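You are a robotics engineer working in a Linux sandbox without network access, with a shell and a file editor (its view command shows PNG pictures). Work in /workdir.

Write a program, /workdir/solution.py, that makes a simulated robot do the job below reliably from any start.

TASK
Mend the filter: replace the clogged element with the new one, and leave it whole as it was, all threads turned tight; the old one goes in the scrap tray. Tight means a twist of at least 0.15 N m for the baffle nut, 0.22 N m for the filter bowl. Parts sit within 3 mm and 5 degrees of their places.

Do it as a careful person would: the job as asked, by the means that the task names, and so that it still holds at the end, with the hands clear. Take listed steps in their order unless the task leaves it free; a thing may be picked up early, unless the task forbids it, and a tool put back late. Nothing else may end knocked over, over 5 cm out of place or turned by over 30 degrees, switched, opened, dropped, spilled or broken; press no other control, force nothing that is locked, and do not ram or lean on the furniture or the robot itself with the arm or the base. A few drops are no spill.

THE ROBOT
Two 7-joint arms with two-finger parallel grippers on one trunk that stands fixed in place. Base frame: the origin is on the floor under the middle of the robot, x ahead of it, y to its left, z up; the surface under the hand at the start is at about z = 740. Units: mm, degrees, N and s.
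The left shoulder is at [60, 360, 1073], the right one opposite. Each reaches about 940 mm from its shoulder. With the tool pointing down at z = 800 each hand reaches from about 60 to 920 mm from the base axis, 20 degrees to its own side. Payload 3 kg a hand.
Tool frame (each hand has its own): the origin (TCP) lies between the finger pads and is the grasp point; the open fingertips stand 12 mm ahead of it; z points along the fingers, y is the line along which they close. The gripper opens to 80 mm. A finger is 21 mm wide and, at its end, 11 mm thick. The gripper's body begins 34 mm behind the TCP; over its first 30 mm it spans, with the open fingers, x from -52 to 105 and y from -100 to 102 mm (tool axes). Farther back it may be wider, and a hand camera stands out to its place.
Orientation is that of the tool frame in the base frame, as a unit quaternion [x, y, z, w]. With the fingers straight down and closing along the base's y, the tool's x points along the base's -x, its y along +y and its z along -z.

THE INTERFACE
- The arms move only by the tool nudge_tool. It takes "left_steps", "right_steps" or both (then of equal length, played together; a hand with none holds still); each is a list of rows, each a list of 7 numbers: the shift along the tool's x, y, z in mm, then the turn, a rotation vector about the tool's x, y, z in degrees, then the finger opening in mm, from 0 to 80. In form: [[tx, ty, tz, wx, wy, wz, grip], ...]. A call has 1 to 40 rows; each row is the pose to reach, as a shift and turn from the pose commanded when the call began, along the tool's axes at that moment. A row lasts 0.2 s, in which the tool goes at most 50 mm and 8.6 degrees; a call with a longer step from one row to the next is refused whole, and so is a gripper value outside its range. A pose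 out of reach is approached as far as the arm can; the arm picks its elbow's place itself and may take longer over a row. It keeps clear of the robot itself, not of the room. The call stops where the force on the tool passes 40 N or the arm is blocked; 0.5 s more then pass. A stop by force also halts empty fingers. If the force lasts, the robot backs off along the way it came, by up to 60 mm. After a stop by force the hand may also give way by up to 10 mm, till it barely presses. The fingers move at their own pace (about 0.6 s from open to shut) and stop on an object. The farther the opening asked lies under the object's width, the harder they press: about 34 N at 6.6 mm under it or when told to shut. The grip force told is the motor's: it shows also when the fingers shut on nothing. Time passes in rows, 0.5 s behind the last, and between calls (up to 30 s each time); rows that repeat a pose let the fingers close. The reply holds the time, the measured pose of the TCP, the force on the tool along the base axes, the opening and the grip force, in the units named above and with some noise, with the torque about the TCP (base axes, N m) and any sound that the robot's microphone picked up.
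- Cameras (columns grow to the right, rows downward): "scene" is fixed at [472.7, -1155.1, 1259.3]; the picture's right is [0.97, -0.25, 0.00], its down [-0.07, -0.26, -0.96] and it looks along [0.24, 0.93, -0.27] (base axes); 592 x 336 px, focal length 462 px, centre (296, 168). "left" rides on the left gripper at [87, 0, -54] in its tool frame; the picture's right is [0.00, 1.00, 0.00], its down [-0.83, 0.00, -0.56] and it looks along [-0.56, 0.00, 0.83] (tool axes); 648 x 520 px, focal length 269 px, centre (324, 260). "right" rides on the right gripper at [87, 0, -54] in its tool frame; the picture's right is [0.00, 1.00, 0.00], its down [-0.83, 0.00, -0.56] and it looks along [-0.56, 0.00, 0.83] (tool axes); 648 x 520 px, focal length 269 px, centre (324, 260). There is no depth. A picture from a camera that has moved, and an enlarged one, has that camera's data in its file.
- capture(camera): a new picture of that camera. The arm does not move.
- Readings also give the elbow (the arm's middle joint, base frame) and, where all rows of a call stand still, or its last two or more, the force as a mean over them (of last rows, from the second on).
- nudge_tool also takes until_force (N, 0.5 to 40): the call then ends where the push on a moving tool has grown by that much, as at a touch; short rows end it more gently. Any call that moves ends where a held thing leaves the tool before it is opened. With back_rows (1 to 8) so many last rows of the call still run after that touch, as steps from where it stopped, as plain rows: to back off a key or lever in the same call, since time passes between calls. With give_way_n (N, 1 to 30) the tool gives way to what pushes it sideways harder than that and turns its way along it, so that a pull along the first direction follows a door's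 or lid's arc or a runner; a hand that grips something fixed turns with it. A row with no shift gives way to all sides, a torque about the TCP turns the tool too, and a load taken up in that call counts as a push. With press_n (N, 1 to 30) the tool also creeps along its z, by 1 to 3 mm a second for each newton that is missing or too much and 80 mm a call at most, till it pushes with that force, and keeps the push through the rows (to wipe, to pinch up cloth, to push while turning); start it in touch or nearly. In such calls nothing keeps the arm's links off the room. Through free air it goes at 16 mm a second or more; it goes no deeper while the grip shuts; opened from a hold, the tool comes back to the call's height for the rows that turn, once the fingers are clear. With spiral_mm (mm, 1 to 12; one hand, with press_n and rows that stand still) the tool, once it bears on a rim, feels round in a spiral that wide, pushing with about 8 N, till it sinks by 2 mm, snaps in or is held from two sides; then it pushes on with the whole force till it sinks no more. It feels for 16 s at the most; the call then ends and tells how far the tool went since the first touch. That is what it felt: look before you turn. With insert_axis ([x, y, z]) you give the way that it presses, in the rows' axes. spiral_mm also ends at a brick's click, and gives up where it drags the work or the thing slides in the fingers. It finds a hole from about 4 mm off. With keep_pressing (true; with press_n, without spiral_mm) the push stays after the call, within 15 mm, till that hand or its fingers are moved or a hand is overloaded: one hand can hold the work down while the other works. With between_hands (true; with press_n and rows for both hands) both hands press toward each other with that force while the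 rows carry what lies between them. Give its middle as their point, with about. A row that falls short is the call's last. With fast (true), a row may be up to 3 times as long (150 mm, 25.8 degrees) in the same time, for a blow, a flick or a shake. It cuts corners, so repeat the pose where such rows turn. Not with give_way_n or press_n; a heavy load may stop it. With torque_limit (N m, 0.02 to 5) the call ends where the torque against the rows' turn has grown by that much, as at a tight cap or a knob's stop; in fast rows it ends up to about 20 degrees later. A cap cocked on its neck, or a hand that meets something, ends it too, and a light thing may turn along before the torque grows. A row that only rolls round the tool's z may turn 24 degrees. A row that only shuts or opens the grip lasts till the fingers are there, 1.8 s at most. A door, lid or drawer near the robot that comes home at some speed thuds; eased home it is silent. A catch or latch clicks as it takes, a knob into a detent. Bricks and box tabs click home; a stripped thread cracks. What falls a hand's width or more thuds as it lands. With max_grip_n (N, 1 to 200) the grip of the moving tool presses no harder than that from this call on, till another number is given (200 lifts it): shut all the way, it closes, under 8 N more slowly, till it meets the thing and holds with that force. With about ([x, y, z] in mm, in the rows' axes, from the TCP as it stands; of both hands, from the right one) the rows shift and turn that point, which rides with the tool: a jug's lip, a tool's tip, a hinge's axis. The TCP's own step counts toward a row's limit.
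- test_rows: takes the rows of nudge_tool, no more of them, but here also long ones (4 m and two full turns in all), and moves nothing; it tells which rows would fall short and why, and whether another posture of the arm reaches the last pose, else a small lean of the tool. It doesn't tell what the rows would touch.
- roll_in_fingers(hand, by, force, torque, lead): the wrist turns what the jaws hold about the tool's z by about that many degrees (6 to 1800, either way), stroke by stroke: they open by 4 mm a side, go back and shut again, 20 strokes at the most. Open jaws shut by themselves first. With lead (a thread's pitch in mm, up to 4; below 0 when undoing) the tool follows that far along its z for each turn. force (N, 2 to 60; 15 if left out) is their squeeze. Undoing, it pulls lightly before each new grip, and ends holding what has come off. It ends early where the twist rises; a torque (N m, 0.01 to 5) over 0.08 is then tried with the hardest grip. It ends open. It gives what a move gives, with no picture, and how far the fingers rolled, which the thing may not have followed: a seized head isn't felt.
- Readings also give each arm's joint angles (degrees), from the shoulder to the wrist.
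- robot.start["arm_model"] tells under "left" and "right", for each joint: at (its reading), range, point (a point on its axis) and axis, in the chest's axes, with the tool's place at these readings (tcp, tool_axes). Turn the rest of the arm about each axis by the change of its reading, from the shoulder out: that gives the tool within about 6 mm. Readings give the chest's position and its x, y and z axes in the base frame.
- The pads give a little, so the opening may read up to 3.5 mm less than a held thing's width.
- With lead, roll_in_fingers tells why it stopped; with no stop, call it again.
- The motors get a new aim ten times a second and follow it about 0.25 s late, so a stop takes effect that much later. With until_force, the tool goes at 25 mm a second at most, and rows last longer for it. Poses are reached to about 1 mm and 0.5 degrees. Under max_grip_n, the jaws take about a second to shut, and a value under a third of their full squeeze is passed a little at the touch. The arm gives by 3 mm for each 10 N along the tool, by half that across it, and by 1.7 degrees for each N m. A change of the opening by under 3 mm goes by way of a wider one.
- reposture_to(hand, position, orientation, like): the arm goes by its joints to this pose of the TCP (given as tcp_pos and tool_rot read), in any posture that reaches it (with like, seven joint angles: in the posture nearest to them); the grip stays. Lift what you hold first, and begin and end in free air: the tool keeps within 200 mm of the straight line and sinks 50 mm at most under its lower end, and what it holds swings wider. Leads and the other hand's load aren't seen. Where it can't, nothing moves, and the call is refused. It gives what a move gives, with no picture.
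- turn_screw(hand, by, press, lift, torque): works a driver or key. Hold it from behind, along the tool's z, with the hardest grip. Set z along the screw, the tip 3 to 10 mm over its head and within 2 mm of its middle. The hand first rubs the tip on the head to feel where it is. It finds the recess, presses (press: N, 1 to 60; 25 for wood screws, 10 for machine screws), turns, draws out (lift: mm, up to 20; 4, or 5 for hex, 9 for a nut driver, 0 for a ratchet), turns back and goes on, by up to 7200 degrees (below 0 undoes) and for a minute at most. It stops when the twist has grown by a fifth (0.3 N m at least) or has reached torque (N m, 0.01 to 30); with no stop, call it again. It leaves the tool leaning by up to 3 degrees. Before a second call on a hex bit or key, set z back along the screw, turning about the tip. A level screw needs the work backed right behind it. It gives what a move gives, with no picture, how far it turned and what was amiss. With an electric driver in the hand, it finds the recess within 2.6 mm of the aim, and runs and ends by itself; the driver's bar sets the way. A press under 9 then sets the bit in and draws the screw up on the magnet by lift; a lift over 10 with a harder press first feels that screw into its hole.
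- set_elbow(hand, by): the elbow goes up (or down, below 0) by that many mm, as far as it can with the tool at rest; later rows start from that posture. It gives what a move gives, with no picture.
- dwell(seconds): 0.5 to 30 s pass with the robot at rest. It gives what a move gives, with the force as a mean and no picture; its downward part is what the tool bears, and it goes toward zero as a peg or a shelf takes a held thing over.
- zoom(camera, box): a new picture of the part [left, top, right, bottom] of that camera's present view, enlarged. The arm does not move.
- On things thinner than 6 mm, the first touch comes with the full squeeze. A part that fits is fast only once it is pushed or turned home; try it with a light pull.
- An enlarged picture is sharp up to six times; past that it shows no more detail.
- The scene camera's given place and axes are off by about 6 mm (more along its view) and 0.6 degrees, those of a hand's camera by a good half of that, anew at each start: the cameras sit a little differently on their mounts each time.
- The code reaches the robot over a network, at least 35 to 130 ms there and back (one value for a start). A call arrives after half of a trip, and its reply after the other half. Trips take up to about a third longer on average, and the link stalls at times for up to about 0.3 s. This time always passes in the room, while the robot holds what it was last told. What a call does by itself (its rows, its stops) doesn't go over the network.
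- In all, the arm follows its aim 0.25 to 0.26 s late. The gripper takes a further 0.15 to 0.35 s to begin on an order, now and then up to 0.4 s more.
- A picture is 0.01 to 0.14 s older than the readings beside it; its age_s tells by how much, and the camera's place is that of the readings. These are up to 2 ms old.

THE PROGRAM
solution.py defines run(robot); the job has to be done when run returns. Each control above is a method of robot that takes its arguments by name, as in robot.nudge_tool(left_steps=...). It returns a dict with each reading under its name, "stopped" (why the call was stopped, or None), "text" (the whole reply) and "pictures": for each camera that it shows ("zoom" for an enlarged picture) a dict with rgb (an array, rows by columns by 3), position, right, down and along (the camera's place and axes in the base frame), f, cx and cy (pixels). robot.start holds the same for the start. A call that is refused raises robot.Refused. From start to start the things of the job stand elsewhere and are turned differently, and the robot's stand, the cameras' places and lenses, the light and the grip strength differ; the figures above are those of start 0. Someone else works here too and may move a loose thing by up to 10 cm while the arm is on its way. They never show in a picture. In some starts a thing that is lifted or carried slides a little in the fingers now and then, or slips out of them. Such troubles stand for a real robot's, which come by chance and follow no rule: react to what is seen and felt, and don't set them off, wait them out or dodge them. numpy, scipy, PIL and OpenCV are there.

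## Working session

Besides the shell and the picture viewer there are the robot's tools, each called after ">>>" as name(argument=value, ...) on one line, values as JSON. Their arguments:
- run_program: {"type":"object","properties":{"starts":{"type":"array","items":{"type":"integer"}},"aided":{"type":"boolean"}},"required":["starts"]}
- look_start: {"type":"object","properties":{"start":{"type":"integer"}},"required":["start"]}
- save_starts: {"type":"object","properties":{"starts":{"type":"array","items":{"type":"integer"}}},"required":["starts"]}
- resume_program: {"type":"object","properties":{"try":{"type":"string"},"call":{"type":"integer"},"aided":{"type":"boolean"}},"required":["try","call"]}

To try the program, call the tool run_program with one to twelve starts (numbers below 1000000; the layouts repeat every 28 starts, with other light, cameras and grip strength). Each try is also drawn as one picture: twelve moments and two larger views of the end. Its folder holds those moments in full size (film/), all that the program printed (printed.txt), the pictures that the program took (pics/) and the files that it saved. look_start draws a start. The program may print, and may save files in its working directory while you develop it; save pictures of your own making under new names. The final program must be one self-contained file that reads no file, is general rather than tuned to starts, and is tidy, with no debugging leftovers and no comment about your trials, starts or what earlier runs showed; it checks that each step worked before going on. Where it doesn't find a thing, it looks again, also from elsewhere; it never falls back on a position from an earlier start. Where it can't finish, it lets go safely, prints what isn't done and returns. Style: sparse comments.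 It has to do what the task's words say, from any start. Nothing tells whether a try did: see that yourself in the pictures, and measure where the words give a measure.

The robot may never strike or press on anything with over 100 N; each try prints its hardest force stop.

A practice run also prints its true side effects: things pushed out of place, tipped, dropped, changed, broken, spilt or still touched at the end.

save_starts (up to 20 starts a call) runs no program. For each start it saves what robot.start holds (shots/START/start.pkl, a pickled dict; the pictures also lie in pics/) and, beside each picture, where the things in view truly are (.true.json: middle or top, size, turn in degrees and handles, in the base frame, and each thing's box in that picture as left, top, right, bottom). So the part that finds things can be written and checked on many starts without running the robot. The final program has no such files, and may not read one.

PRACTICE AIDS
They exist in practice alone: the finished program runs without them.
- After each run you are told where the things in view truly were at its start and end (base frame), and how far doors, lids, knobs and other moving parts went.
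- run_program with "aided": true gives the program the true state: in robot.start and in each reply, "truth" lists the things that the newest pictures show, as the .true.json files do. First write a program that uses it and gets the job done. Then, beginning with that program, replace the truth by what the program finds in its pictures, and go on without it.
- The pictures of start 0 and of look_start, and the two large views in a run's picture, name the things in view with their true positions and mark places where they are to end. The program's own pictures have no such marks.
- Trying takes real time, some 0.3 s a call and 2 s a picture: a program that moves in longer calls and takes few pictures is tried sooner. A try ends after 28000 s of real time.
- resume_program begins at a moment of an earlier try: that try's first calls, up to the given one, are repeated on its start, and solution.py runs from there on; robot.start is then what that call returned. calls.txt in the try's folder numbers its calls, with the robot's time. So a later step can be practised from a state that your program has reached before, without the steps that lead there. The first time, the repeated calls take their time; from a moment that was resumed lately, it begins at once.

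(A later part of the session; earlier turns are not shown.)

View /tmp/o.png

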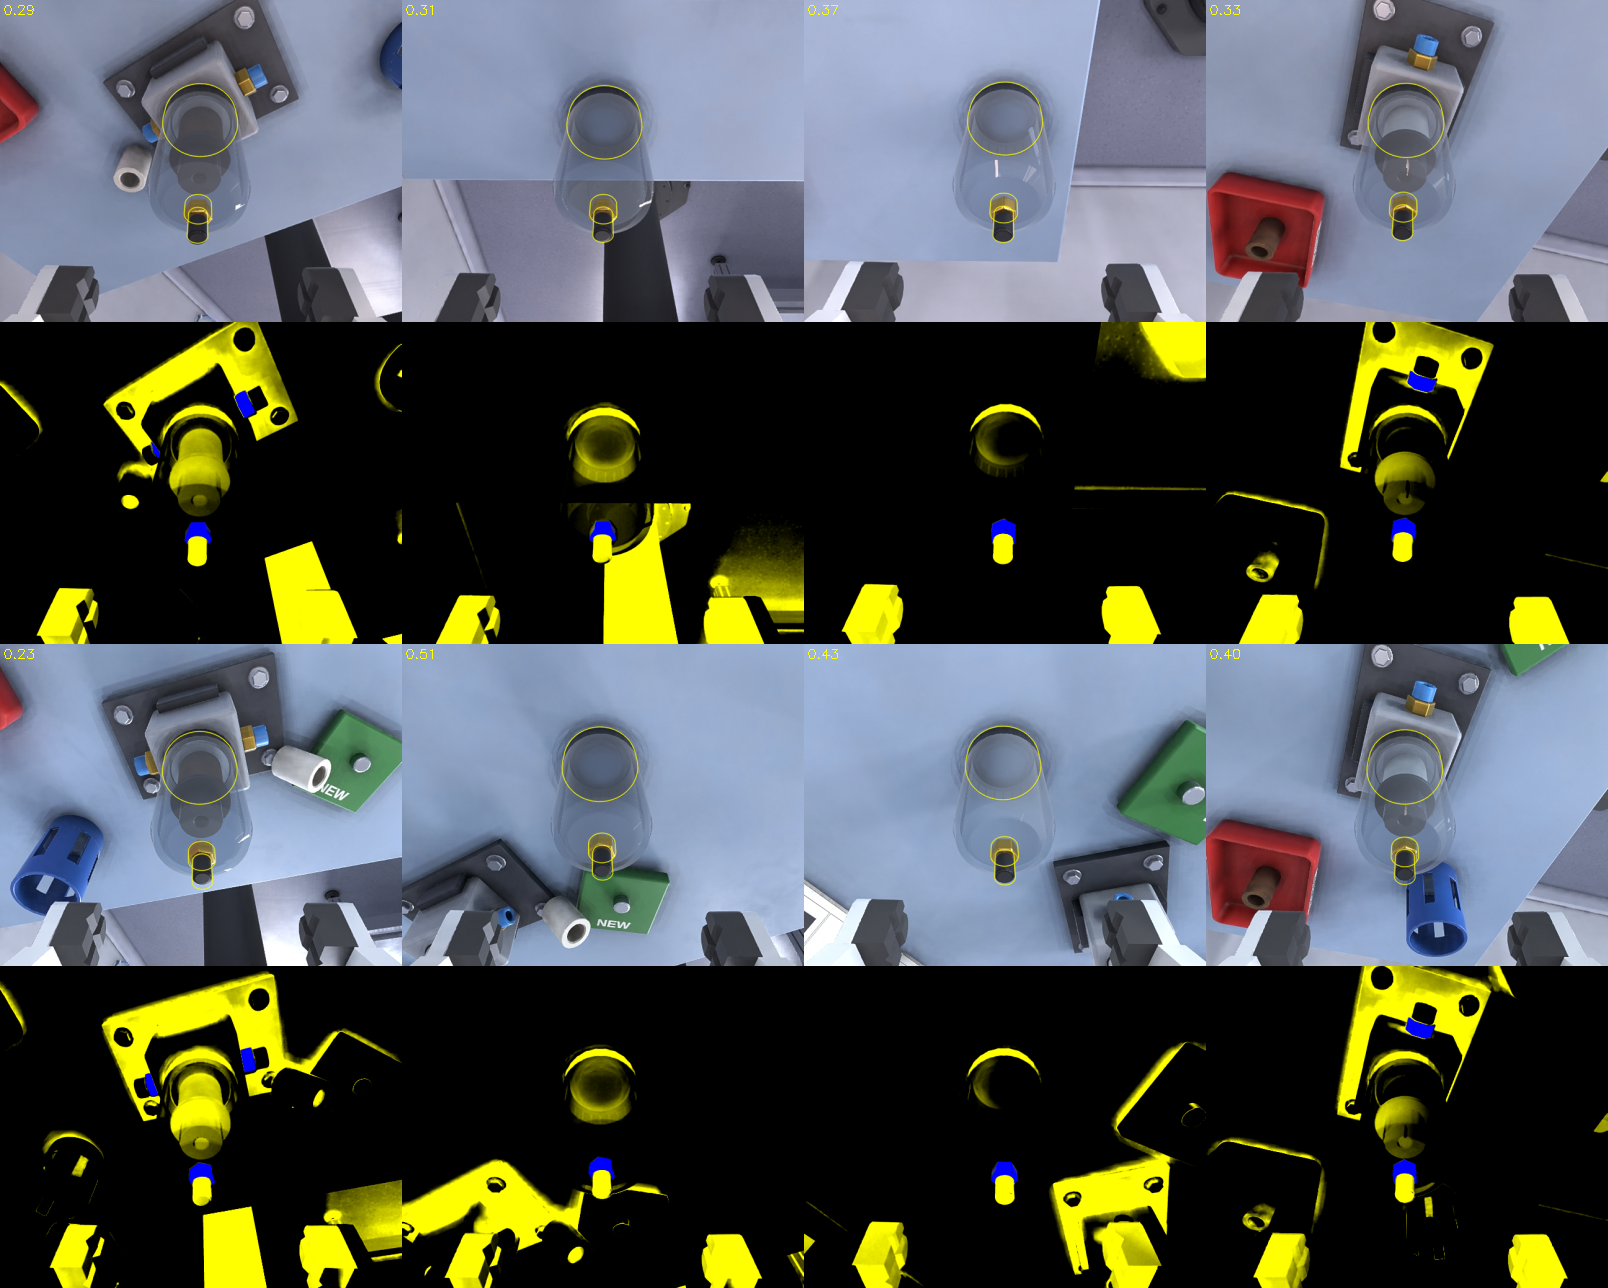

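```bash
cd /workdir && cat build.sh && cat src/a_base.py && cat src/b_vision.py
```

```text
#!/bin/bash
cd /workdir
cat src/a_base.py src/b_vision.py src/c_map.py src/d_arm.py src/e_job.py > vis.py
if [ "$1" = final ]; then cp vis.py solution.py; else cat vis.py dev.py > solution.py; fi
python3 -m pyflakes vis.py 2>/dev/null; python3 -c "import solution" && wc -l vis.py
"""Replace the element of the air filter: take it apart, scrap the old element, build it up again."""
from dataclasses import dataclass, replace

import cv2
import numpy as np
from scipy import ndimage
from scipy.spatial.transform import Rotation as Rot

TABLE = 740.0
UP = np.array([0.0, 0.0, 1.0])
DOWN = Rot.from_quat([0, 1, 0, 0])
BENCH = (480, 1000, -700, 460)  # x and y range that is searched and mapped
HEAD = TABLE + 56
FILTER_BODY = ((52, HEAD), (22, HEAD + 10), (3, HEAD + 60))  # radius and top of head, thread and stud
PICTURE = np.array([648, 520])
ABOVE_FINGERS = 332  # picture rows that the open fingers never reach
GAPE = 22  # how much wider than a part the fingers open
STANDOFF = 60
SIDES = (-45, 45, 125, -125)  # turns of the hand from which to look
TRIES = 6


class Failed(Exception):
    """The job cannot go on."""


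class Retry(Exception):
    """A step went amiss and may be tried again."""


@dataclass(frozen=True)
class Part:
    """A round part; heights count along its axis from its foot."""
    name: str
    spot: tuple       # (colour, radius, height) of the patch that is searched for
    look: tuple       # (colour, radius, from, to) of each piece that the cameras see
    body: tuple       # (radius, from, to) of each piece that takes up room
    hold: float       # height of the TCP in the grip
    width: float      # opening in that grip
    seat: float       # height of its foot above the table when fitted
    lean_ok: float    # tilt from which it safely drops back on its foot
    squeeze: float
    sure: float = 0.55  # outline score from which a close look is believed
    bore: float = 0.0
    either_way: bool = False
    pitch: float = 0.0
    turns: float = 0.0
    tight: float = 0.0

    @property
    def radius(self):
        return max(r for r, _, _ in self.body)

    @property
    def length(self):
        return self.body[-1][2]


GUARD = Part('bowl guard', ('blue', 28, 38), (('blue', 27.8, 0, 75),), ((28.5, 0, 76),),
             hold=72, width=57, seat=56, lean_ok=18, squeeze=22, either_way=True)
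BOWL = Part('filter bowl', ('brass', 7, 87), (('dark', 24, 0, 10), ('brass', 5.8, 84, 90), ('dark', 4, 90, 102)),
            ((24, 0, 80), (7, 80, 102)), hold=71, width=47, seat=56, lean_ok=10, squeeze=25,
            pitch=2.0, turns=3.0, tight=0.22)
NUT = Part('baffle nut', ('dark', 13, 6), (('dark', 16.5, 0, 3.5), ('dark', 10.5, 3.5, 19)),
           ((16.5, 0, 3.5), (10.5, 3.5, 19)), hold=18, width=21, seat=102, lean_ok=30, squeeze=22,
           pitch=1.0, turns=6.0, tight=0.15)
OLD = Part('clogged element', ('brown', 13, 20), (('brown', 13.5, 0, 36),), ((13.5, 0, 36),),
           hold=27, width=26, seat=66, lean_ok=18, squeeze=16, bore=8.5, either_way=True)
NEW = replace(OLD, name='new element', spot=('pale', 13, 26), look=(('white', 13.5, 0, 36),))


@dataclass
class Pose:
    """Middle and foot-to-top axis of a part, with how well the pictures bear it out."""
    mid: np.ndarray
    axis: np.ndarray
    score: float = 0.0

    @property
    def tilt(self):
        return float(np.degrees(np.arccos(np.clip(self.axis[2], -1, 1))))

    def at(self, part, height):
        return self.mid + self.axis * (height - part.length / 2)

    def drop(self, part):
        """How far the part's lowest point lies under its middle."""
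        return max(r * norm(self.axis[:2]) - (z - part.length / 2) * self.axis[2] for r, *ends in part.body for z in ends)


def standing(part, foot):
    return Pose(np.asarray(foot, float) + UP * part.length / 2, UP)


def unit(v):
    v = np.asarray(v, float)
    return v / np.maximum(np.linalg.norm(v, axis=-1, keepdims=True), 1e-9)


def norm(v):
    return float(np.linalg.norm(v))


def wrap(angle, period=360.0):
    return (angle + period / 2) % period - period / 2


def heading(angle):
    return np.array([np.cos(np.radians(angle)), np.sin(np.radians(angle))])


def bearing(v):
    return float(np.degrees(np.arctan2(v[1], v[0])))


def ramp(x, lo, hi):
    return np.clip((x - lo) / (hi - lo), 0, 1)


# ---------------------------------------------------------------- pictures

class Camera:
    """What is learnt about one camera: its colour cast and how it sits on its mount."""

    def __init__(self):
        self.cast = None
        self.shift = np.zeros(3)
        self.turn = np.zeros(3)


class View:
    """One picture, with soft masks for the colours of the job, judged against the table's colour."""

    def __init__(self, pic, camera, rows=None, level=None):
        self.camera = camera
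        self.f, self.centre = float(pic['f']), np.array([pic['cx'], pic['cy']], float)
        self.given_eye = np.array(pic['position'], float)
        self.given_axes = np.array([pic['right'], pic['down'], pic['along']], float)
        self.aim()
        self.masks = {}
        logs = np.log(cv2.GaussianBlur(pic['rgb'].astype(np.float32), (0, 0), 0.8) + 2)
        tint, light = logs[:rows, :, [0, 2]] - logs[:rows, :, [1]], logs.mean(-1)
        self.size = np.array(tint.shape[1::-1])
        if camera.cast is None:
            camera.cast = self.table_tint(tint)
        self.u, self.v = np.moveaxis(tint - camera.cast, -1, 0).copy()
        bare = np.hypot(self.u, self.v) < 0.04
        if level is None:
            self.all_light = light - np.median(light[:rows][bare] if bare.mean() > 0.04 else light)
        else:
            self.all_light = light - np.median(light) + level
        self.light = self.all_light[:rows]

    def table_tint(self, tint):
        x, y = np.mgrid[560:900:5, -400:250:5]
        uv, _ = self.project(np.dstack([x, y, np.full(x.shape, TABLE)]).reshape(-1, 3))
        uv = uv[np.all((uv > 0) & (uv < self.size - 1), axis=1)].astype(int)
        seen = tint[uv[:, 1], uv[:, 0]]
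        cast = np.median(seen, axis=0)
        return np.median(seen[np.linalg.norm(seen - cast, axis=1) < 0.08], axis=0).astype(np.float32)

    def aim(self):
        self.eye = self.given_eye + self.camera.shift @ self.given_axes
        self.axes = Rot.from_rotvec(self.camera.turn).as_matrix().T @ self.given_axes

    def project(self, points):
        q = (points - self.eye) @ self.axes.T
        depth = np.maximum(q[..., 2], 1.0)
        return self.centre - 0.5 + self.f * q[..., :2] / depth[..., None], depth

    def mask(self, colour):
        if colour not in self.masks:
            u, v, light = self.u, self.v, self.light
            grey = np.hypot(u - 0.11, v + 0.15)
            self.masks[colour] = {
                'table': lambda: ramp(np.hypot(u, v), 0.085, 0.055) * ramp(light, -1.0, -0.8),
                'blue': lambda: ramp(v - u, 0.25, 0.5) * ramp(v, 0.1, 0.2),
                'red': lambda: ramp(u + v, 0.3, 0.6) * ramp(u, 0.5, 0.7),
                'green': lambda: ramp(-u, 0.1, 0.25) * ramp(-v, 0.25, 0.45),
                'white': lambda: ramp(u - v, 0.07, 0.19) * ramp(grey, 0.2, 0.14) * ramp(light, -1.15, -0.85),
                'pale': lambda: self.mask('white') * ramp(light, -0.6, -0.1),
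                'brown': lambda: ramp(u - v, 0.35, 0.65) * ramp(u + v, 0.5, 0.25) * ramp(light, 0.0, -0.25)
                * ramp(u, 0.15, 0.25),
                'brass': lambda: ramp(-v, 0.35, 0.6) * ramp(u, 0.0, 0.12) * ramp(u + v, 0.0, -0.2),
                'dark': lambda: ramp(light, -0.45, -0.85) * ramp(grey, 0.45, 0.3),
            }[colour]().astype(np.float32)
        return self.masks[colour]

    def sample(self, image, uv, outside=0.0):
        flat = np.clip(uv, -9, 9999).astype(np.float32).reshape(-1, 2)
        pad = np.zeros((-len(flat) % 1024, 2), np.float32)
        out = cv2.remap(image, np.vstack([flat, pad]).reshape(-1, 1024, 2), None, cv2.INTER_LINEAR,
                        borderMode=cv2.BORDER_CONSTANT, borderValue=outside)
        return out.ravel()[:len(flat)].reshape(uv.shape[:-1])

    def colour_at(self, colour, points, outside=0.0):
        return self.sample(self.mask(colour), self.project(points)[0], outside)


ARC = np.linspace(-1, 1, 19)
SIDE = np.linspace(0, 1, 14)[1:-1]
RING = np.array([[*heading(a), 0] for a in range(0, 360, 18)])
ALONG = np.concatenate([0 * ARC, SIDE, 0 * ARC + 1, SIDE[::-1]])


def outline_score(view, part, mids, axes, gap):
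    """For many poses at once: the share of the part's outline that has its colour within and not without."""
    foot = mids - axes * part.length / 2
    sight = view.eye - foot
    height = np.sum(sight * axes, axis=1, keepdims=True)
    across = sight - height * axes
    e1 = unit(across)
    frame = np.stack([e1, np.cross(axes, e1), axes], axis=1)
    gap = max(gap, 0.9 * norm(sight[0]) / view.f)
    score = total = 0.0
    for colour, radius, z0, z1 in part.look:
        half = np.arccos(np.clip(radius / np.maximum(np.linalg.norm(across, axis=1, keepdims=True), 1e-6), 0, 1))
        near, far = half * ARC, np.pi - (np.pi - half) * ARC
        angle = np.hstack([np.where(height < z0, far, near), half + 0 * SIDE,
                           np.where(height > z1, far, near)[:, ::-1], -half + 0 * SIDE])
        ring = np.stack([np.cos(angle), np.sin(angle), 0 * angle], axis=-1)
        edge = foot[:, None] + (ring * radius + np.outer(z0 + ALONG * (z1 - z0), UP)) @ frame
        out = (ring + np.outer(2 * ALONG - 1, UP)) @ frame
        inner, depth = view.project(edge - out * min(gap, 0.6 * radius, 0.5 * (z1 - z0)))
        outer, _ = view.project(edge + out * min(gap, 0.6 * radius, 0.5 * (z1 - z0)))
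        weight = np.linalg.norm(np.roll(inner + outer, 1, axis=1) - np.roll(inner + outer, -1, axis=1), axis=-1)
        inside = view.sample(view.mask(colour), inner, 0.5)
        outside = view.sample(view.mask(colour), outer, 0.5)
        score = score + np.sum(weight * (inside - outside - 0.2 * (1 - inside)), axis=1)
        total = total + weight.sum(axis=1)
    if part.bore:
        face = foot + axes * part.length * (height > part.length / 2)
        facing = abs(np.sum(unit(view.eye - face) * axes, axis=1))
        for radius, inward in ((part.bore, 1), (part.radius, -1)):
            (lit, depth), (dim, _) = (view.project(face[:, None] + (RING * (radius + side * min(gap, 2.5))) @ frame)
                                      for side in (inward, -inward))
            step = np.tanh((view.sample(view.light, lit) - view.sample(view.light, dim)) / 0.3)
            weight = 30 * facing * radius * view.f / depth[:, 0]
            score = score + weight * np.mean(step * view.sample(view.mask(part.look[0][0]), lit), axis=1)
            total = total + weight
    return score / np.maximum(total, 1e-6)


def seeing(views, point):
    return [v for v in views if np.all(abs(v.project(point)[0] - v.size / 2) < v.size / 2)]


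def agreement(views, part, mids, axes, gap, count):
    """Mean outline score of the best few views, since the others may be blocked."""
    scores = [outline_score(v, part, mids, axes, gap) for v in views] + [np.zeros(len(mids))] * (count - len(views))
    return np.sort(scores, axis=0)[-count:].mean(axis=0)


def fit(views, part, guess, shifts, tilts=(), rounds=16):
    """Refine a pose by a shrinking random search along the given shift (mm) and tilt (radian) vectors."""
    shifts, tilts = np.reshape(shifts, (-1, 3)), np.reshape(tilts, (-1, 3))
    k, n = len(shifts), len(shifts) + len(tilts)
    rng = np.random.default_rng(0)
    mean, cov = np.zeros(n), np.eye(n)
    count, views = min(3, len(views)), seeing(views, guess.mid)

    def poses(x):
        return guess.mid + x[:, :k] @ shifts, unit(guess.axis + x[:, k:] @ tilts)

    gap = min(4.0, 0.8 * np.linalg.norm(shifts, axis=1).max())
    for gap in np.maximum(gap * 0.85 ** np.arange(rounds), 0.3):
        x = rng.multivariate_normal(mean, cov, 50 * n)
        x[0] = mean
        mids, axes = poses(x)
        best = x[np.argsort(-agreement(views, part, mids, axes, gap, max(count, len(views) - 2)))[:6 * n]]
        cov = 0.25 * cov + 0.75 * (best - mean).T @ (best - mean) / len(best)
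        mean = best.mean(axis=0)
    pose = Pose(*(a[0] for a in poses(mean[None])))
    if part.either_way and pose.axis[2] < 0:
        pose.axis = -pose.axis
    pose.score = float(agreement(views, part, pose.mid[None], pose.axis[None], 1.0, count)[0])
    return pose


def fit_free(views, part, guess, spread=4.0, tilt=0.15):
    a = unit(np.cross(guess.axis, [0.6, 0.7, 0.39]))
    return fit(views, part, guess, spread * np.eye(3), tilt * np.array([a, np.cross(guess.axis, a)]), 20)


AXES = unit([a for a in np.ndindex(3, 3, 3) if a != (1, 1, 1)] - np.ones(3))


def search(views, part, low, high):
    """Likely poses of a part between two corners, the best first."""
    colour, radius, height = part.spot
    step = min(6.0, 0.7 * radius)
    grid = np.stack(np.meshgrid(*map(np.arange, low, high, [step] * 3), indexing='ij'), axis=-1).astype(np.float32)
    pro, con = np.zeros((2,) + grid.shape[:3], np.float32)
    for view in views:
        uv = view.project(grid)[0]
        pro += view.sample(view.mask(colour), uv)
        con += view.sample(2 * view.mask('table') + 0.25 * (1 - view.mask(colour)), uv)
    votes = (pro / (pro + con + 0.5)) ** 2 * (pro > 1.2)
    size = round(3.4 * radius / step)
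    large = ndimage.maximum_filter(ndimage.minimum_filter(votes > 0.2, (size, size, 1)), (size + 4, size + 4, 3))
    peak = ndimage.gaussian_filter(votes * ~large, 0.5 * radius / step)
    tops = np.argwhere((peak == ndimage.maximum_filter(peak, (5, 5, 7))) & (peak > 0.03))
    rng, guesses, upright = np.random.default_rng(0), [], np.tile(UP, (100, 1))
    for top in grid[tuple(tops[np.argsort(-peak[tuple(tops.T)])[:64]].T)]:
        for axes, on_floor in ((upright, True), (upright, False), (np.repeat(AXES, 8, axis=0), False)):
            mids = top + axes * (part.length / 2 - height) + rng.normal(0, 0.35 * radius, axes.shape)
            if on_floor:
                mids[:, 2] = low[2] + part.length / 2
            scores = agreement(seeing(views, top), part, mids, axes, 4.0, min(3, len(views)))
            guesses.append(Pose(mids[scores.argmax()], axes[scores.argmax()], scores.max()))
    guesses = [fit(views, part, g, 3 * np.eye(3), rounds=5) for g in best_first(guesses)[:16] if g.score > 0.05]
    return best_first(fit_free(views, part, g, tilt=0.2) for g in best_first(guesses)[:5])


def best_first(poses):
    return sorted(poses, key=lambda pose: -pose.score)


def settle(views, part, pose):
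    """Correct a fit by what is known of how things come to rest."""
    across = 2 * np.eye(3)[:2]
    if pose.tilt < 9:
        if abs(pose.at(part, 0)[2] - TABLE) < 5:
            return fit(views, part, standing(part, [*pose.mid[:2], TABLE]), across)
        return fit(views, part, Pose(pose.mid, UP), 2 * np.eye(3))
    if part is not NUT and abs(pose.tilt - 90) < 10 and abs(pose.mid[2] - TABLE - part.radius) < 5:
        flat = Pose(np.array([*pose.mid[:2], TABLE + part.radius]), unit(pose.axis * [1, 1, 0]))
        return fit(views, part, flat, across, 0.05 * np.cross(UP, flat.axis))
    return pose


def window_turn(views, pose):
    """The bearing of the guard's six windows, which repeats every 60 degrees."""
    angles = np.arange(0, 360, 2.0)
    normals = np.column_stack([heading(angles).T, 0 * angles])
    ring, total = pose.at(GUARD, 33) + 27.8 * normals, 0j
    for view in views:
        facing = np.maximum(np.sum(normals[:, :2] * unit((view.eye - ring)[:, :2]), axis=1) - 0.4, 0)
        blue = view.colour_at('blue', ring)
        total += np.sum(facing * (np.average(blue, weights=facing + 1e-9) - blue) * np.exp(6j * np.radians(angles)))
    return float(np.degrees(np.angle(total)) / 6)


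def calibrate(views, guard):
    """Solve for the guard's place and the hand cameras' mounts from where each picture puts the guard."""
    cameras = list({id(v.camera): v.camera for v in views}.values())
    n = 3 + 6 * len(cameras)
    prior = np.diag([0.01, 0.01, 2.0] + ([1 / 3.0] * 3 + [1 / 0.006] * 3) * len(cameras))
    rows, sums = [prior], [prior @ np.r_[guard.mid, np.zeros(n - 3)]]
    for view in views:
        seen = fit([view], GUARD, guard, 5 * np.eye(3), rounds=22)
        if seen.score < 0.45:
            continue
        q = view.axes @ (seen.mid - view.eye)
        sight = unit(seen.mid - view.eye)
        weight = (np.eye(3) - np.outer(sight, sight)) / 0.6 + np.outer(sight, sight) / (0.6 + (norm(q) / 170) ** 2)
        row = np.zeros((3, n))
        k = 3 + 6 * cameras.index(view.camera)
        row[:, :3] = np.eye(3)
        row[:, k:k + 3] = -view.given_axes.T
        row[:, k + 3:k + 6] = -view.given_axes.T @ np.cross(np.eye(3), q).T
        rows.append(weight @ row)
        sums.append(weight @ (view.given_eye + q @ view.given_axes))
    x = np.linalg.lstsq(np.vstack(rows), np.concatenate(sums), rcond=None)[0]
    for k, camera in enumerate(cameras):
        camera.shift, camera.turn = x[3 + 6 * k:6 + 6 * k], x[6 + 6 * k:9 + 6 * k]
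    return x[:3], len(rows) - 1
```

```bash
cd /workdir && cat src/c_map.py && cat src/d_arm.py
```

```text
# ---------------------------------------------------------------- the bench

CELL = 2.0
CELLS = np.dstack(np.mgrid[BENCH[0]:BENCH[1]:CELL, BENCH[2]:BENCH[3]:CELL]).astype(np.float32)
MARGINS = ((0, 20.0), (3, 2.0), (7, 0.7), (13, 0.25))  # gap in mm, and the cost of being nearer


def level(z):
    return np.dstack([CELLS, np.full(CELLS.shape[:2], z, np.float32)])


def distance_to(point):
    return np.linalg.norm(CELLS - point[:2], axis=-1)


def cell_of(points):
    index = np.rint((points[..., :2] - CELLS[0, 0]) / CELL).astype(int)
    return np.clip(index[..., 0], 0, CELLS.shape[0] - 1), np.clip(index[..., 1], 0, CELLS.shape[1] - 1)


def swell(heights, gap):
    return cv2.dilate(heights, cv2.getStructuringElement(cv2.MORPH_ELLIPSE, (2 * round(gap / CELL) + 1,) * 2)) + gap


def rims(part, pose, grow=0.0):
    """For each piece of a part, points round both its ends."""
    a = unit(np.cross(pose.axis, [0.6, 0.7, 0.39]))
    ring = RING[:, :2] @ [a, np.cross(pose.axis, a)]
    return [np.vstack([pose.at(part, z) + (r + grow) * ring for z in (z0 - grow, z1 + grow)])
            for r, z0, z1 in part.body]


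def cover(shape, corners):
    hull = cv2.convexHull(np.rint(np.clip(corners, -9999, 9999)).astype(np.int32))
    return cv2.fillConvexPoly(np.zeros(shape, np.float32), hull, 1.0)


def carve(views, poses):
    """The heights that the pictures leave possible, apart from the known parts."""
    known = []
    for view in views:
        known.append(np.zeros_like(view.light))
        for part, pose in poses.items():
            for uv, depth in map(view.project, rims(part, pose, 3.0)):
                known[-1] += cover(view.light.shape, uv) * (depth.min() > 1)
    grid = level(TABLE)[::2, ::2]
    heights, solid = grid[..., 2].copy(), np.ones(grid.shape[:2], bool)
    for z in np.r_[3:60:4, 60:215:10]:
        points = grid[solid] + z * UP
        free, seen = np.zeros((2, len(points)))
        for view, mask in zip(views, known):
            uv = view.project(points)[0]
            behind = view.mask('table') + view.mask('green') * (z > 15) + view.mask('red') * (z > 31)
            free += view.sample(behind, uv) > 0.6
            seen += view.sample(1 - mask, uv) > 0.5
        solid[solid] = (free < 1 + (seen > 5)) & (seen > 0)
        if not solid.any():
            break
        heights[solid] = TABLE + z + 2
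    return cv2.resize(ndimage.median_filter(heights, 3), CELLS.shape[1::-1], interpolation=cv2.INTER_NEAREST)


def find_tray(views):
    """The middle of the red tray's floor, if all of the tray is seen."""
    rim = level(TABLE + 22)
    red = sum(v.colour_at('red', rim) for v in views)
    labels, count = ndimage.label((red > 0.6) & (red > 1.5 * sum(v.colour_at('table', rim) for v in views)))
    if count:
        middle, sides, _ = cv2.minAreaRect(CELLS[labels == np.bincount(labels.ravel())[1:].argmax() + 1])
        if 90 < min(sides) < 135 and 120 < max(sides) < 165:
            return np.array([*middle, TABLE + 4])
    return None


class Bench:
    """Where the parts are, and how high everything else stands."""

    def __init__(self):
        self.poses = {}
        self.filter = self.tray = None
        self.fixed = level(TABLE + 190)[..., 2].copy()

    def seated(self, part):
        return standing(part, [*self.filter, TABLE + part.seat])

    def on_filter(self, part, pose=None):
        pose = pose or self.poses[part]
        return pose.tilt < 12 and norm(pose.mid[:2] - self.filter) < 7 and pose.at(part, 0)[2] > HEAD - 6

    def survey(self, views):
        heights = carve(views, self.poses)
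        off = (CELLS[..., 0] < self.filter[0] - 185) | (CELLS[..., 1] > self.filter[1] + 280)
        heights[off] = TABLE
        out = distance_to(self.filter)
        heights[out < 82] = np.where(swell(heights, 2) > TABLE + 2, np.clip(heights, TABLE + 10, None), TABLE)[out < 82]
        heights[(out < 82) & (heights > TABLE + 34)] = TABLE + 34
        for radius, top in FILTER_BODY:
            heights[out < radius] = top
        self.fixed = heights

    def heights(self, *but):
        heights = self.fixed.copy()
        if self.tray is not None:
            heights[distance_to(self.tray) < 42] = self.tray[2]
        for part, pose in self.poses.items():
            for points in rims(part, pose) if part not in but else ():
                under = cover(heights.shape, (points[:, 1::-1] - CELLS[0, 0, ::-1]) / CELL) > 0
                heights[under] = np.maximum(heights[under], points[:, 2].max())
        return heights

    def crowding(self, points, part, pose):
        """A cost for how near each set of points comes to things while a part is handled at this pose."""
        nested = [other for other in self.poses if self.on_filter(other) and self.on_filter(part, pose)]
        heights, cells = self.heights(part, *nested), cell_of(points)
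        return sum(cost * np.sqrt(np.sum(points[..., 2] < swell(heights, gap)[cells], axis=-1))
                   for gap, cost in MARGINS)

    def free_spot(self, part, shoulder):
        """A place on the table near the filter with room round it for the hand."""
        heights = self.heights(part)
        low = ndimage.distance_transform_edt(heights < TABLE + 3) * CELL
        tall = ndimage.distance_transform_edt(heights < TABLE + 45) * CELL
        cost = (0.15 * distance_to(self.filter) + np.maximum(115 - tall, 0)
                + 3 * np.maximum(part.radius + 35 - low, 0) + 3 * np.maximum(distance_to(shoulder) - 740, 0)
                + 3 * np.maximum(self.filter[0] - 140 - CELLS[..., 0], 0)
                + 3 * np.maximum(abs(CELLS[..., 1] - self.filter[1] + 10) - 220, 0))
        for other, pose in self.poses.items():
            if other is not part:
                cost += np.maximum(135 - distance_to(pose.mid), 0)
        return standing(part, [*CELLS[np.unravel_index(cost.argmin(), cost.shape)], TABLE])


# ---------------------------------------------------------------- the arms

def block(x, y, z, spacing=8):
    edges = [np.linspace(a, b, 2 + int((b - a) / s)) for (a, b), s in zip((x, y, z), (spacing, spacing, 26))]
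    return np.stack(np.meshgrid(*edges), axis=-1).reshape(-1, 3)


HAND = np.vstack([block((-22, 22), (-102, 102), (-40, -34))[1::2], block((-28, 28), (-102, 102), (-100, -50), 14),
                  block((-52, -28), (-18, 18), (-85, -44)), block((28, 103), (-14, 14), (-70, -46)),
                  block((103, 112), (-14, 14), (-85, -56)), block((-55, 55), (-55, 55), (-230, -105), 28)])
FINGER = np.vstack([block((-10.5, 10.5), (1, 13), (-10, 12), 6), block((-10.5, 10.5), (8, 26), (-34, -22))])
PITCHES = np.arange(-130, 131, 5)


def hand_points(opening):
    finger = FINGER + [0, opening / 2, 0]
    return np.vstack([HAND, finger, finger * [1, -1, 1]])


def frames(axis, pitches, turns=range(0, 360, 15)):
    """Tool frames that close squarely across an axis, by turn about it and by pitch away from it."""
    side = unit(np.cross(UP, axis)) if axis[2] < 0.9999 else np.array([0.0, 1.0, 0.0])
    base = np.column_stack([np.cross(axis, side), side, -axis])
    about = Rot.from_rotvec(np.outer(turns, axis), degrees=True).as_matrix()
    return about[:, None] @ base @ Rot.from_rotvec(np.outer(pitches, [0, 1, 0]), degrees=True).as_matrix()


def leant(lean):
    return Rot.from_rotvec([lean[1], -lean[0], 0], degrees=True)


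def yaw_and_lean(rot):
    z = rot.apply(UP)
    lean = np.degrees(np.arctan2(norm(z[:2]), -z[2])) * unit(z[:2])
    return bearing((leant(lean).inv() * rot).apply([-1, 0, 0])), lean


@dataclass
class Aim:
    """A pose of the tool: pointing down, turned by yaw (not wrapped), then leant toward base x and y."""
    p: np.ndarray
    yaw: float
    lean: np.ndarray

    @property
    def rot(self):
        return leant(self.lean) * Rot.from_euler('z', self.yaw, degrees=True) * DOWN

    def moved(self, shift):
        return replace(self, p=self.p + shift)

    def back(self, distance):
        return self.moved(self.rot.apply([0, 0, -distance]))

    def at_least(self, z):
        return self.moved(UP * max(z - self.p[2], 0))

    def angle_to(self, other):
        return abs(other.yaw - self.yaw) + norm(other.lean - self.lean)

    def toward(self, other, t):
        return Aim(self.p + t * (other.p - self.p), self.yaw + t * (other.yaw - self.yaw),
                   self.lean + t * (other.lean - self.lean))

    def way_to(self, other, step, turn):
        n = int(np.ceil(max(norm(other.p - self.p) / step, self.angle_to(other) / turn, 1)))
        return [self.toward(other, (i + 1) / n) for i in range(n)]


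class Arm:
    def __init__(self, robot, side):
        self.robot, self.side = robot, side
        self.sign = 1 if side == 'left' else -1
        self.shoulder = np.array(robot.start['chest position']) + [60, 360 * self.sign, 0]
        self.camera = Camera()
        self.reply = robot.start
        self.aim = self.measured()
        self.opening = 80.0
        self.load = self.grasp = None  # the part held, and its pose in the tool's frame

    def reading(self, name):
        return self.reply[f'{self.side}_{name}']

    def measured(self):
        p = np.array(self.reading('tcp_pos'), float)
        yaw, lean = yaw_and_lean(Rot.from_quat(self.reading('tool_rot')))
        by_joint = bearing(p - self.shoulder) + self.sign * self.reading('joint angles')[6]
        return Aim(p, by_joint + wrap(yaw - by_joint), lean)

    def middle_yaw(self, p):
        """The yaw at which the last joint is in the middle of its range."""
        return bearing(p - self.shoulder) - 45 * self.sign

    def aim_of(self, p, frame):
        yaw, lean = yaw_and_lean(Rot.from_matrix(frame))
        return Aim(p, self.middle_yaw(p) + wrap(yaw - self.middle_yaw(p)), lean)

    def strain(self, p, frame):
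        """A cost for how near tool poses lie to the arm's limits; infinite beyond them."""
        z = frame[..., 2]
        span = p - 207 * z - self.shoulder
        out = unit(span - z * np.sum(span * z, axis=-1, keepdims=True))
        stretch = np.linalg.norm(span - 88 * out, axis=-1)
        twist = np.degrees(np.arctan2(-np.sum(out * frame[..., 1], axis=-1), -np.sum(out * frame[..., 0], axis=-1)))
        joint = abs(wrap(self.sign * twist + 45))
        outward = np.sum(z[..., :2] * unit(span[..., :2]), axis=-1)
        cost = 4 * ramp(stretch, 680, 708) + 2 * ramp(joint, 100, 145) + 6 * ramp(outward, 0.4, 0.8)
        return np.where((stretch > 708) | (joint > 145) | (z[..., 2] > -0.55), np.inf, cost)

    def rows(self, way):
        inverse = self.aim.rot.inv()
        return {f'{self.side}_steps': [[*inverse.apply(a.p - self.aim.p).tolist(),
                                        *(inverse * a.rot).as_rotvec(degrees=True).tolist(), float(self.opening)]
                                       for a in way]}

    def can_reach(self, goal):
        above = goal.at_least(min(self.aim.p[2], TABLE + 160))
        try:
            return 'every row is in reach' in self.robot.test_rows(**self.rows(self.aim.way_to(above, 200, 45) + [goal]))
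        except self.robot.Refused:
            return False

    def go(self, goal=None, opening=None, step=40.0, turn=8.0, hold=0, **options):
        """Move in a straight line. Tells whether a touch or a twist ended the move."""
        self.opening = self.opening if opening is None else min(opening, 80.0)
        way = self.aim.way_to(goal or self.aim, min(step, 25) if self.load else step, turn)
        way += way[-1:] * hold
        size = int(min(40, 170 / turn)) if self.aim.angle_to(way[-1]) > 170 else 40
        for i in range(0, len(way), size):
            self.reply = self.robot.nudge_tool(**self.rows(way[i:i + size]), **options)
            self.aim, real = way[i:i + size][-1], self.measured()
            astray = norm(real.p - self.aim.p) > 6 or real.angle_to(self.aim) > 4
            if self.reply['stopped'] or astray or 'press_n' in options:
                self.aim = real
            elif norm(self.reading('wrist_force')) < 2.5:
                self.aim = self.aim.toward(real, 0.4)
            self.check_load()
            if self.reply['stopped'] or astray:
                if options.keys() & {'until_force', 'torque_limit', 'press_n'}:
                    return True
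                raise Retry(f'the {self.side} arm did not arrive ({self.reply["stopped"]})')
        return False

    def check_load(self):
        if self.load and self.reading('grip_width') < self.load.width - 8:
            part, self.load = self.load, None
            raise Retry(f'the {part.name} is no longer in the fingers')

    def close_on(self, part, pose):
        self.go(opening=0, hold=6, max_grip_n=part.squeeze)
        width = self.reading('grip_width')
        if not -4 < width - part.width < (13 if part is NUT else 4):
            self.go(opening=part.width + GAPE)
            raise Retry(f'the fingers shut to {width:.0f} mm, which is not the {part.name}')
        self.take(part, pose)

    def take(self, part, pose):
        inverse = self.aim.rot.inv()
        self.load, self.grasp = part, Pose(inverse.apply(pose.mid - self.aim.p) * [1, 0, 1], inverse.apply(pose.axis))

    def load_pose(self):
        return Pose(self.aim.p + self.aim.rot.apply(self.grasp.mid), self.aim.rot.apply(self.grasp.axis))

    def release(self):
        part, self.load = self.load, None
        self.go(opening=part.width + GAPE, hold=3)

    def roll(self, **options):
        """Turn what is between the jaws; gives the angle and the reason for stopping."""
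        self.reply = self.robot.roll_in_fingers(hand=self.side, **options)
        self.aim = self.measured()
        self.opening = 0.0 if self.reading('gripper_force') > 3 else min(self.reading('grip_width'), 80.0)
        return self.reply

    def twist(self):
        """The torque about the vertical, as a mean of several readings."""
        return np.mean([self.robot.dwell(seconds=0.5)[f'{self.side}_wrist_torque'][2] for _ in range(6)])

    def view(self):
        return View(self.robot.capture(camera=self.side)['pictures'][self.side], self.camera, ABOVE_FINGERS)

    def close_up(self, wide, point, radius):
        """An enlarged picture round a point, lit like the wide one."""
        uv, depth = wide.project(point)
        half = np.clip(radius * wide.f / depth, 45, 165) * np.array([1.25, 1.0])
        uv = np.clip(uv, half, PICTURE - half)
        left, top, right, bottom = box = np.r_[uv - half, uv + half].astype(int).tolist()
        pic = self.robot.zoom(camera=self.side, box=box)['pictures']['zoom']
        return View(pic, self.camera, level=np.median(wide.all_light[top:bottom, left:right]))
```

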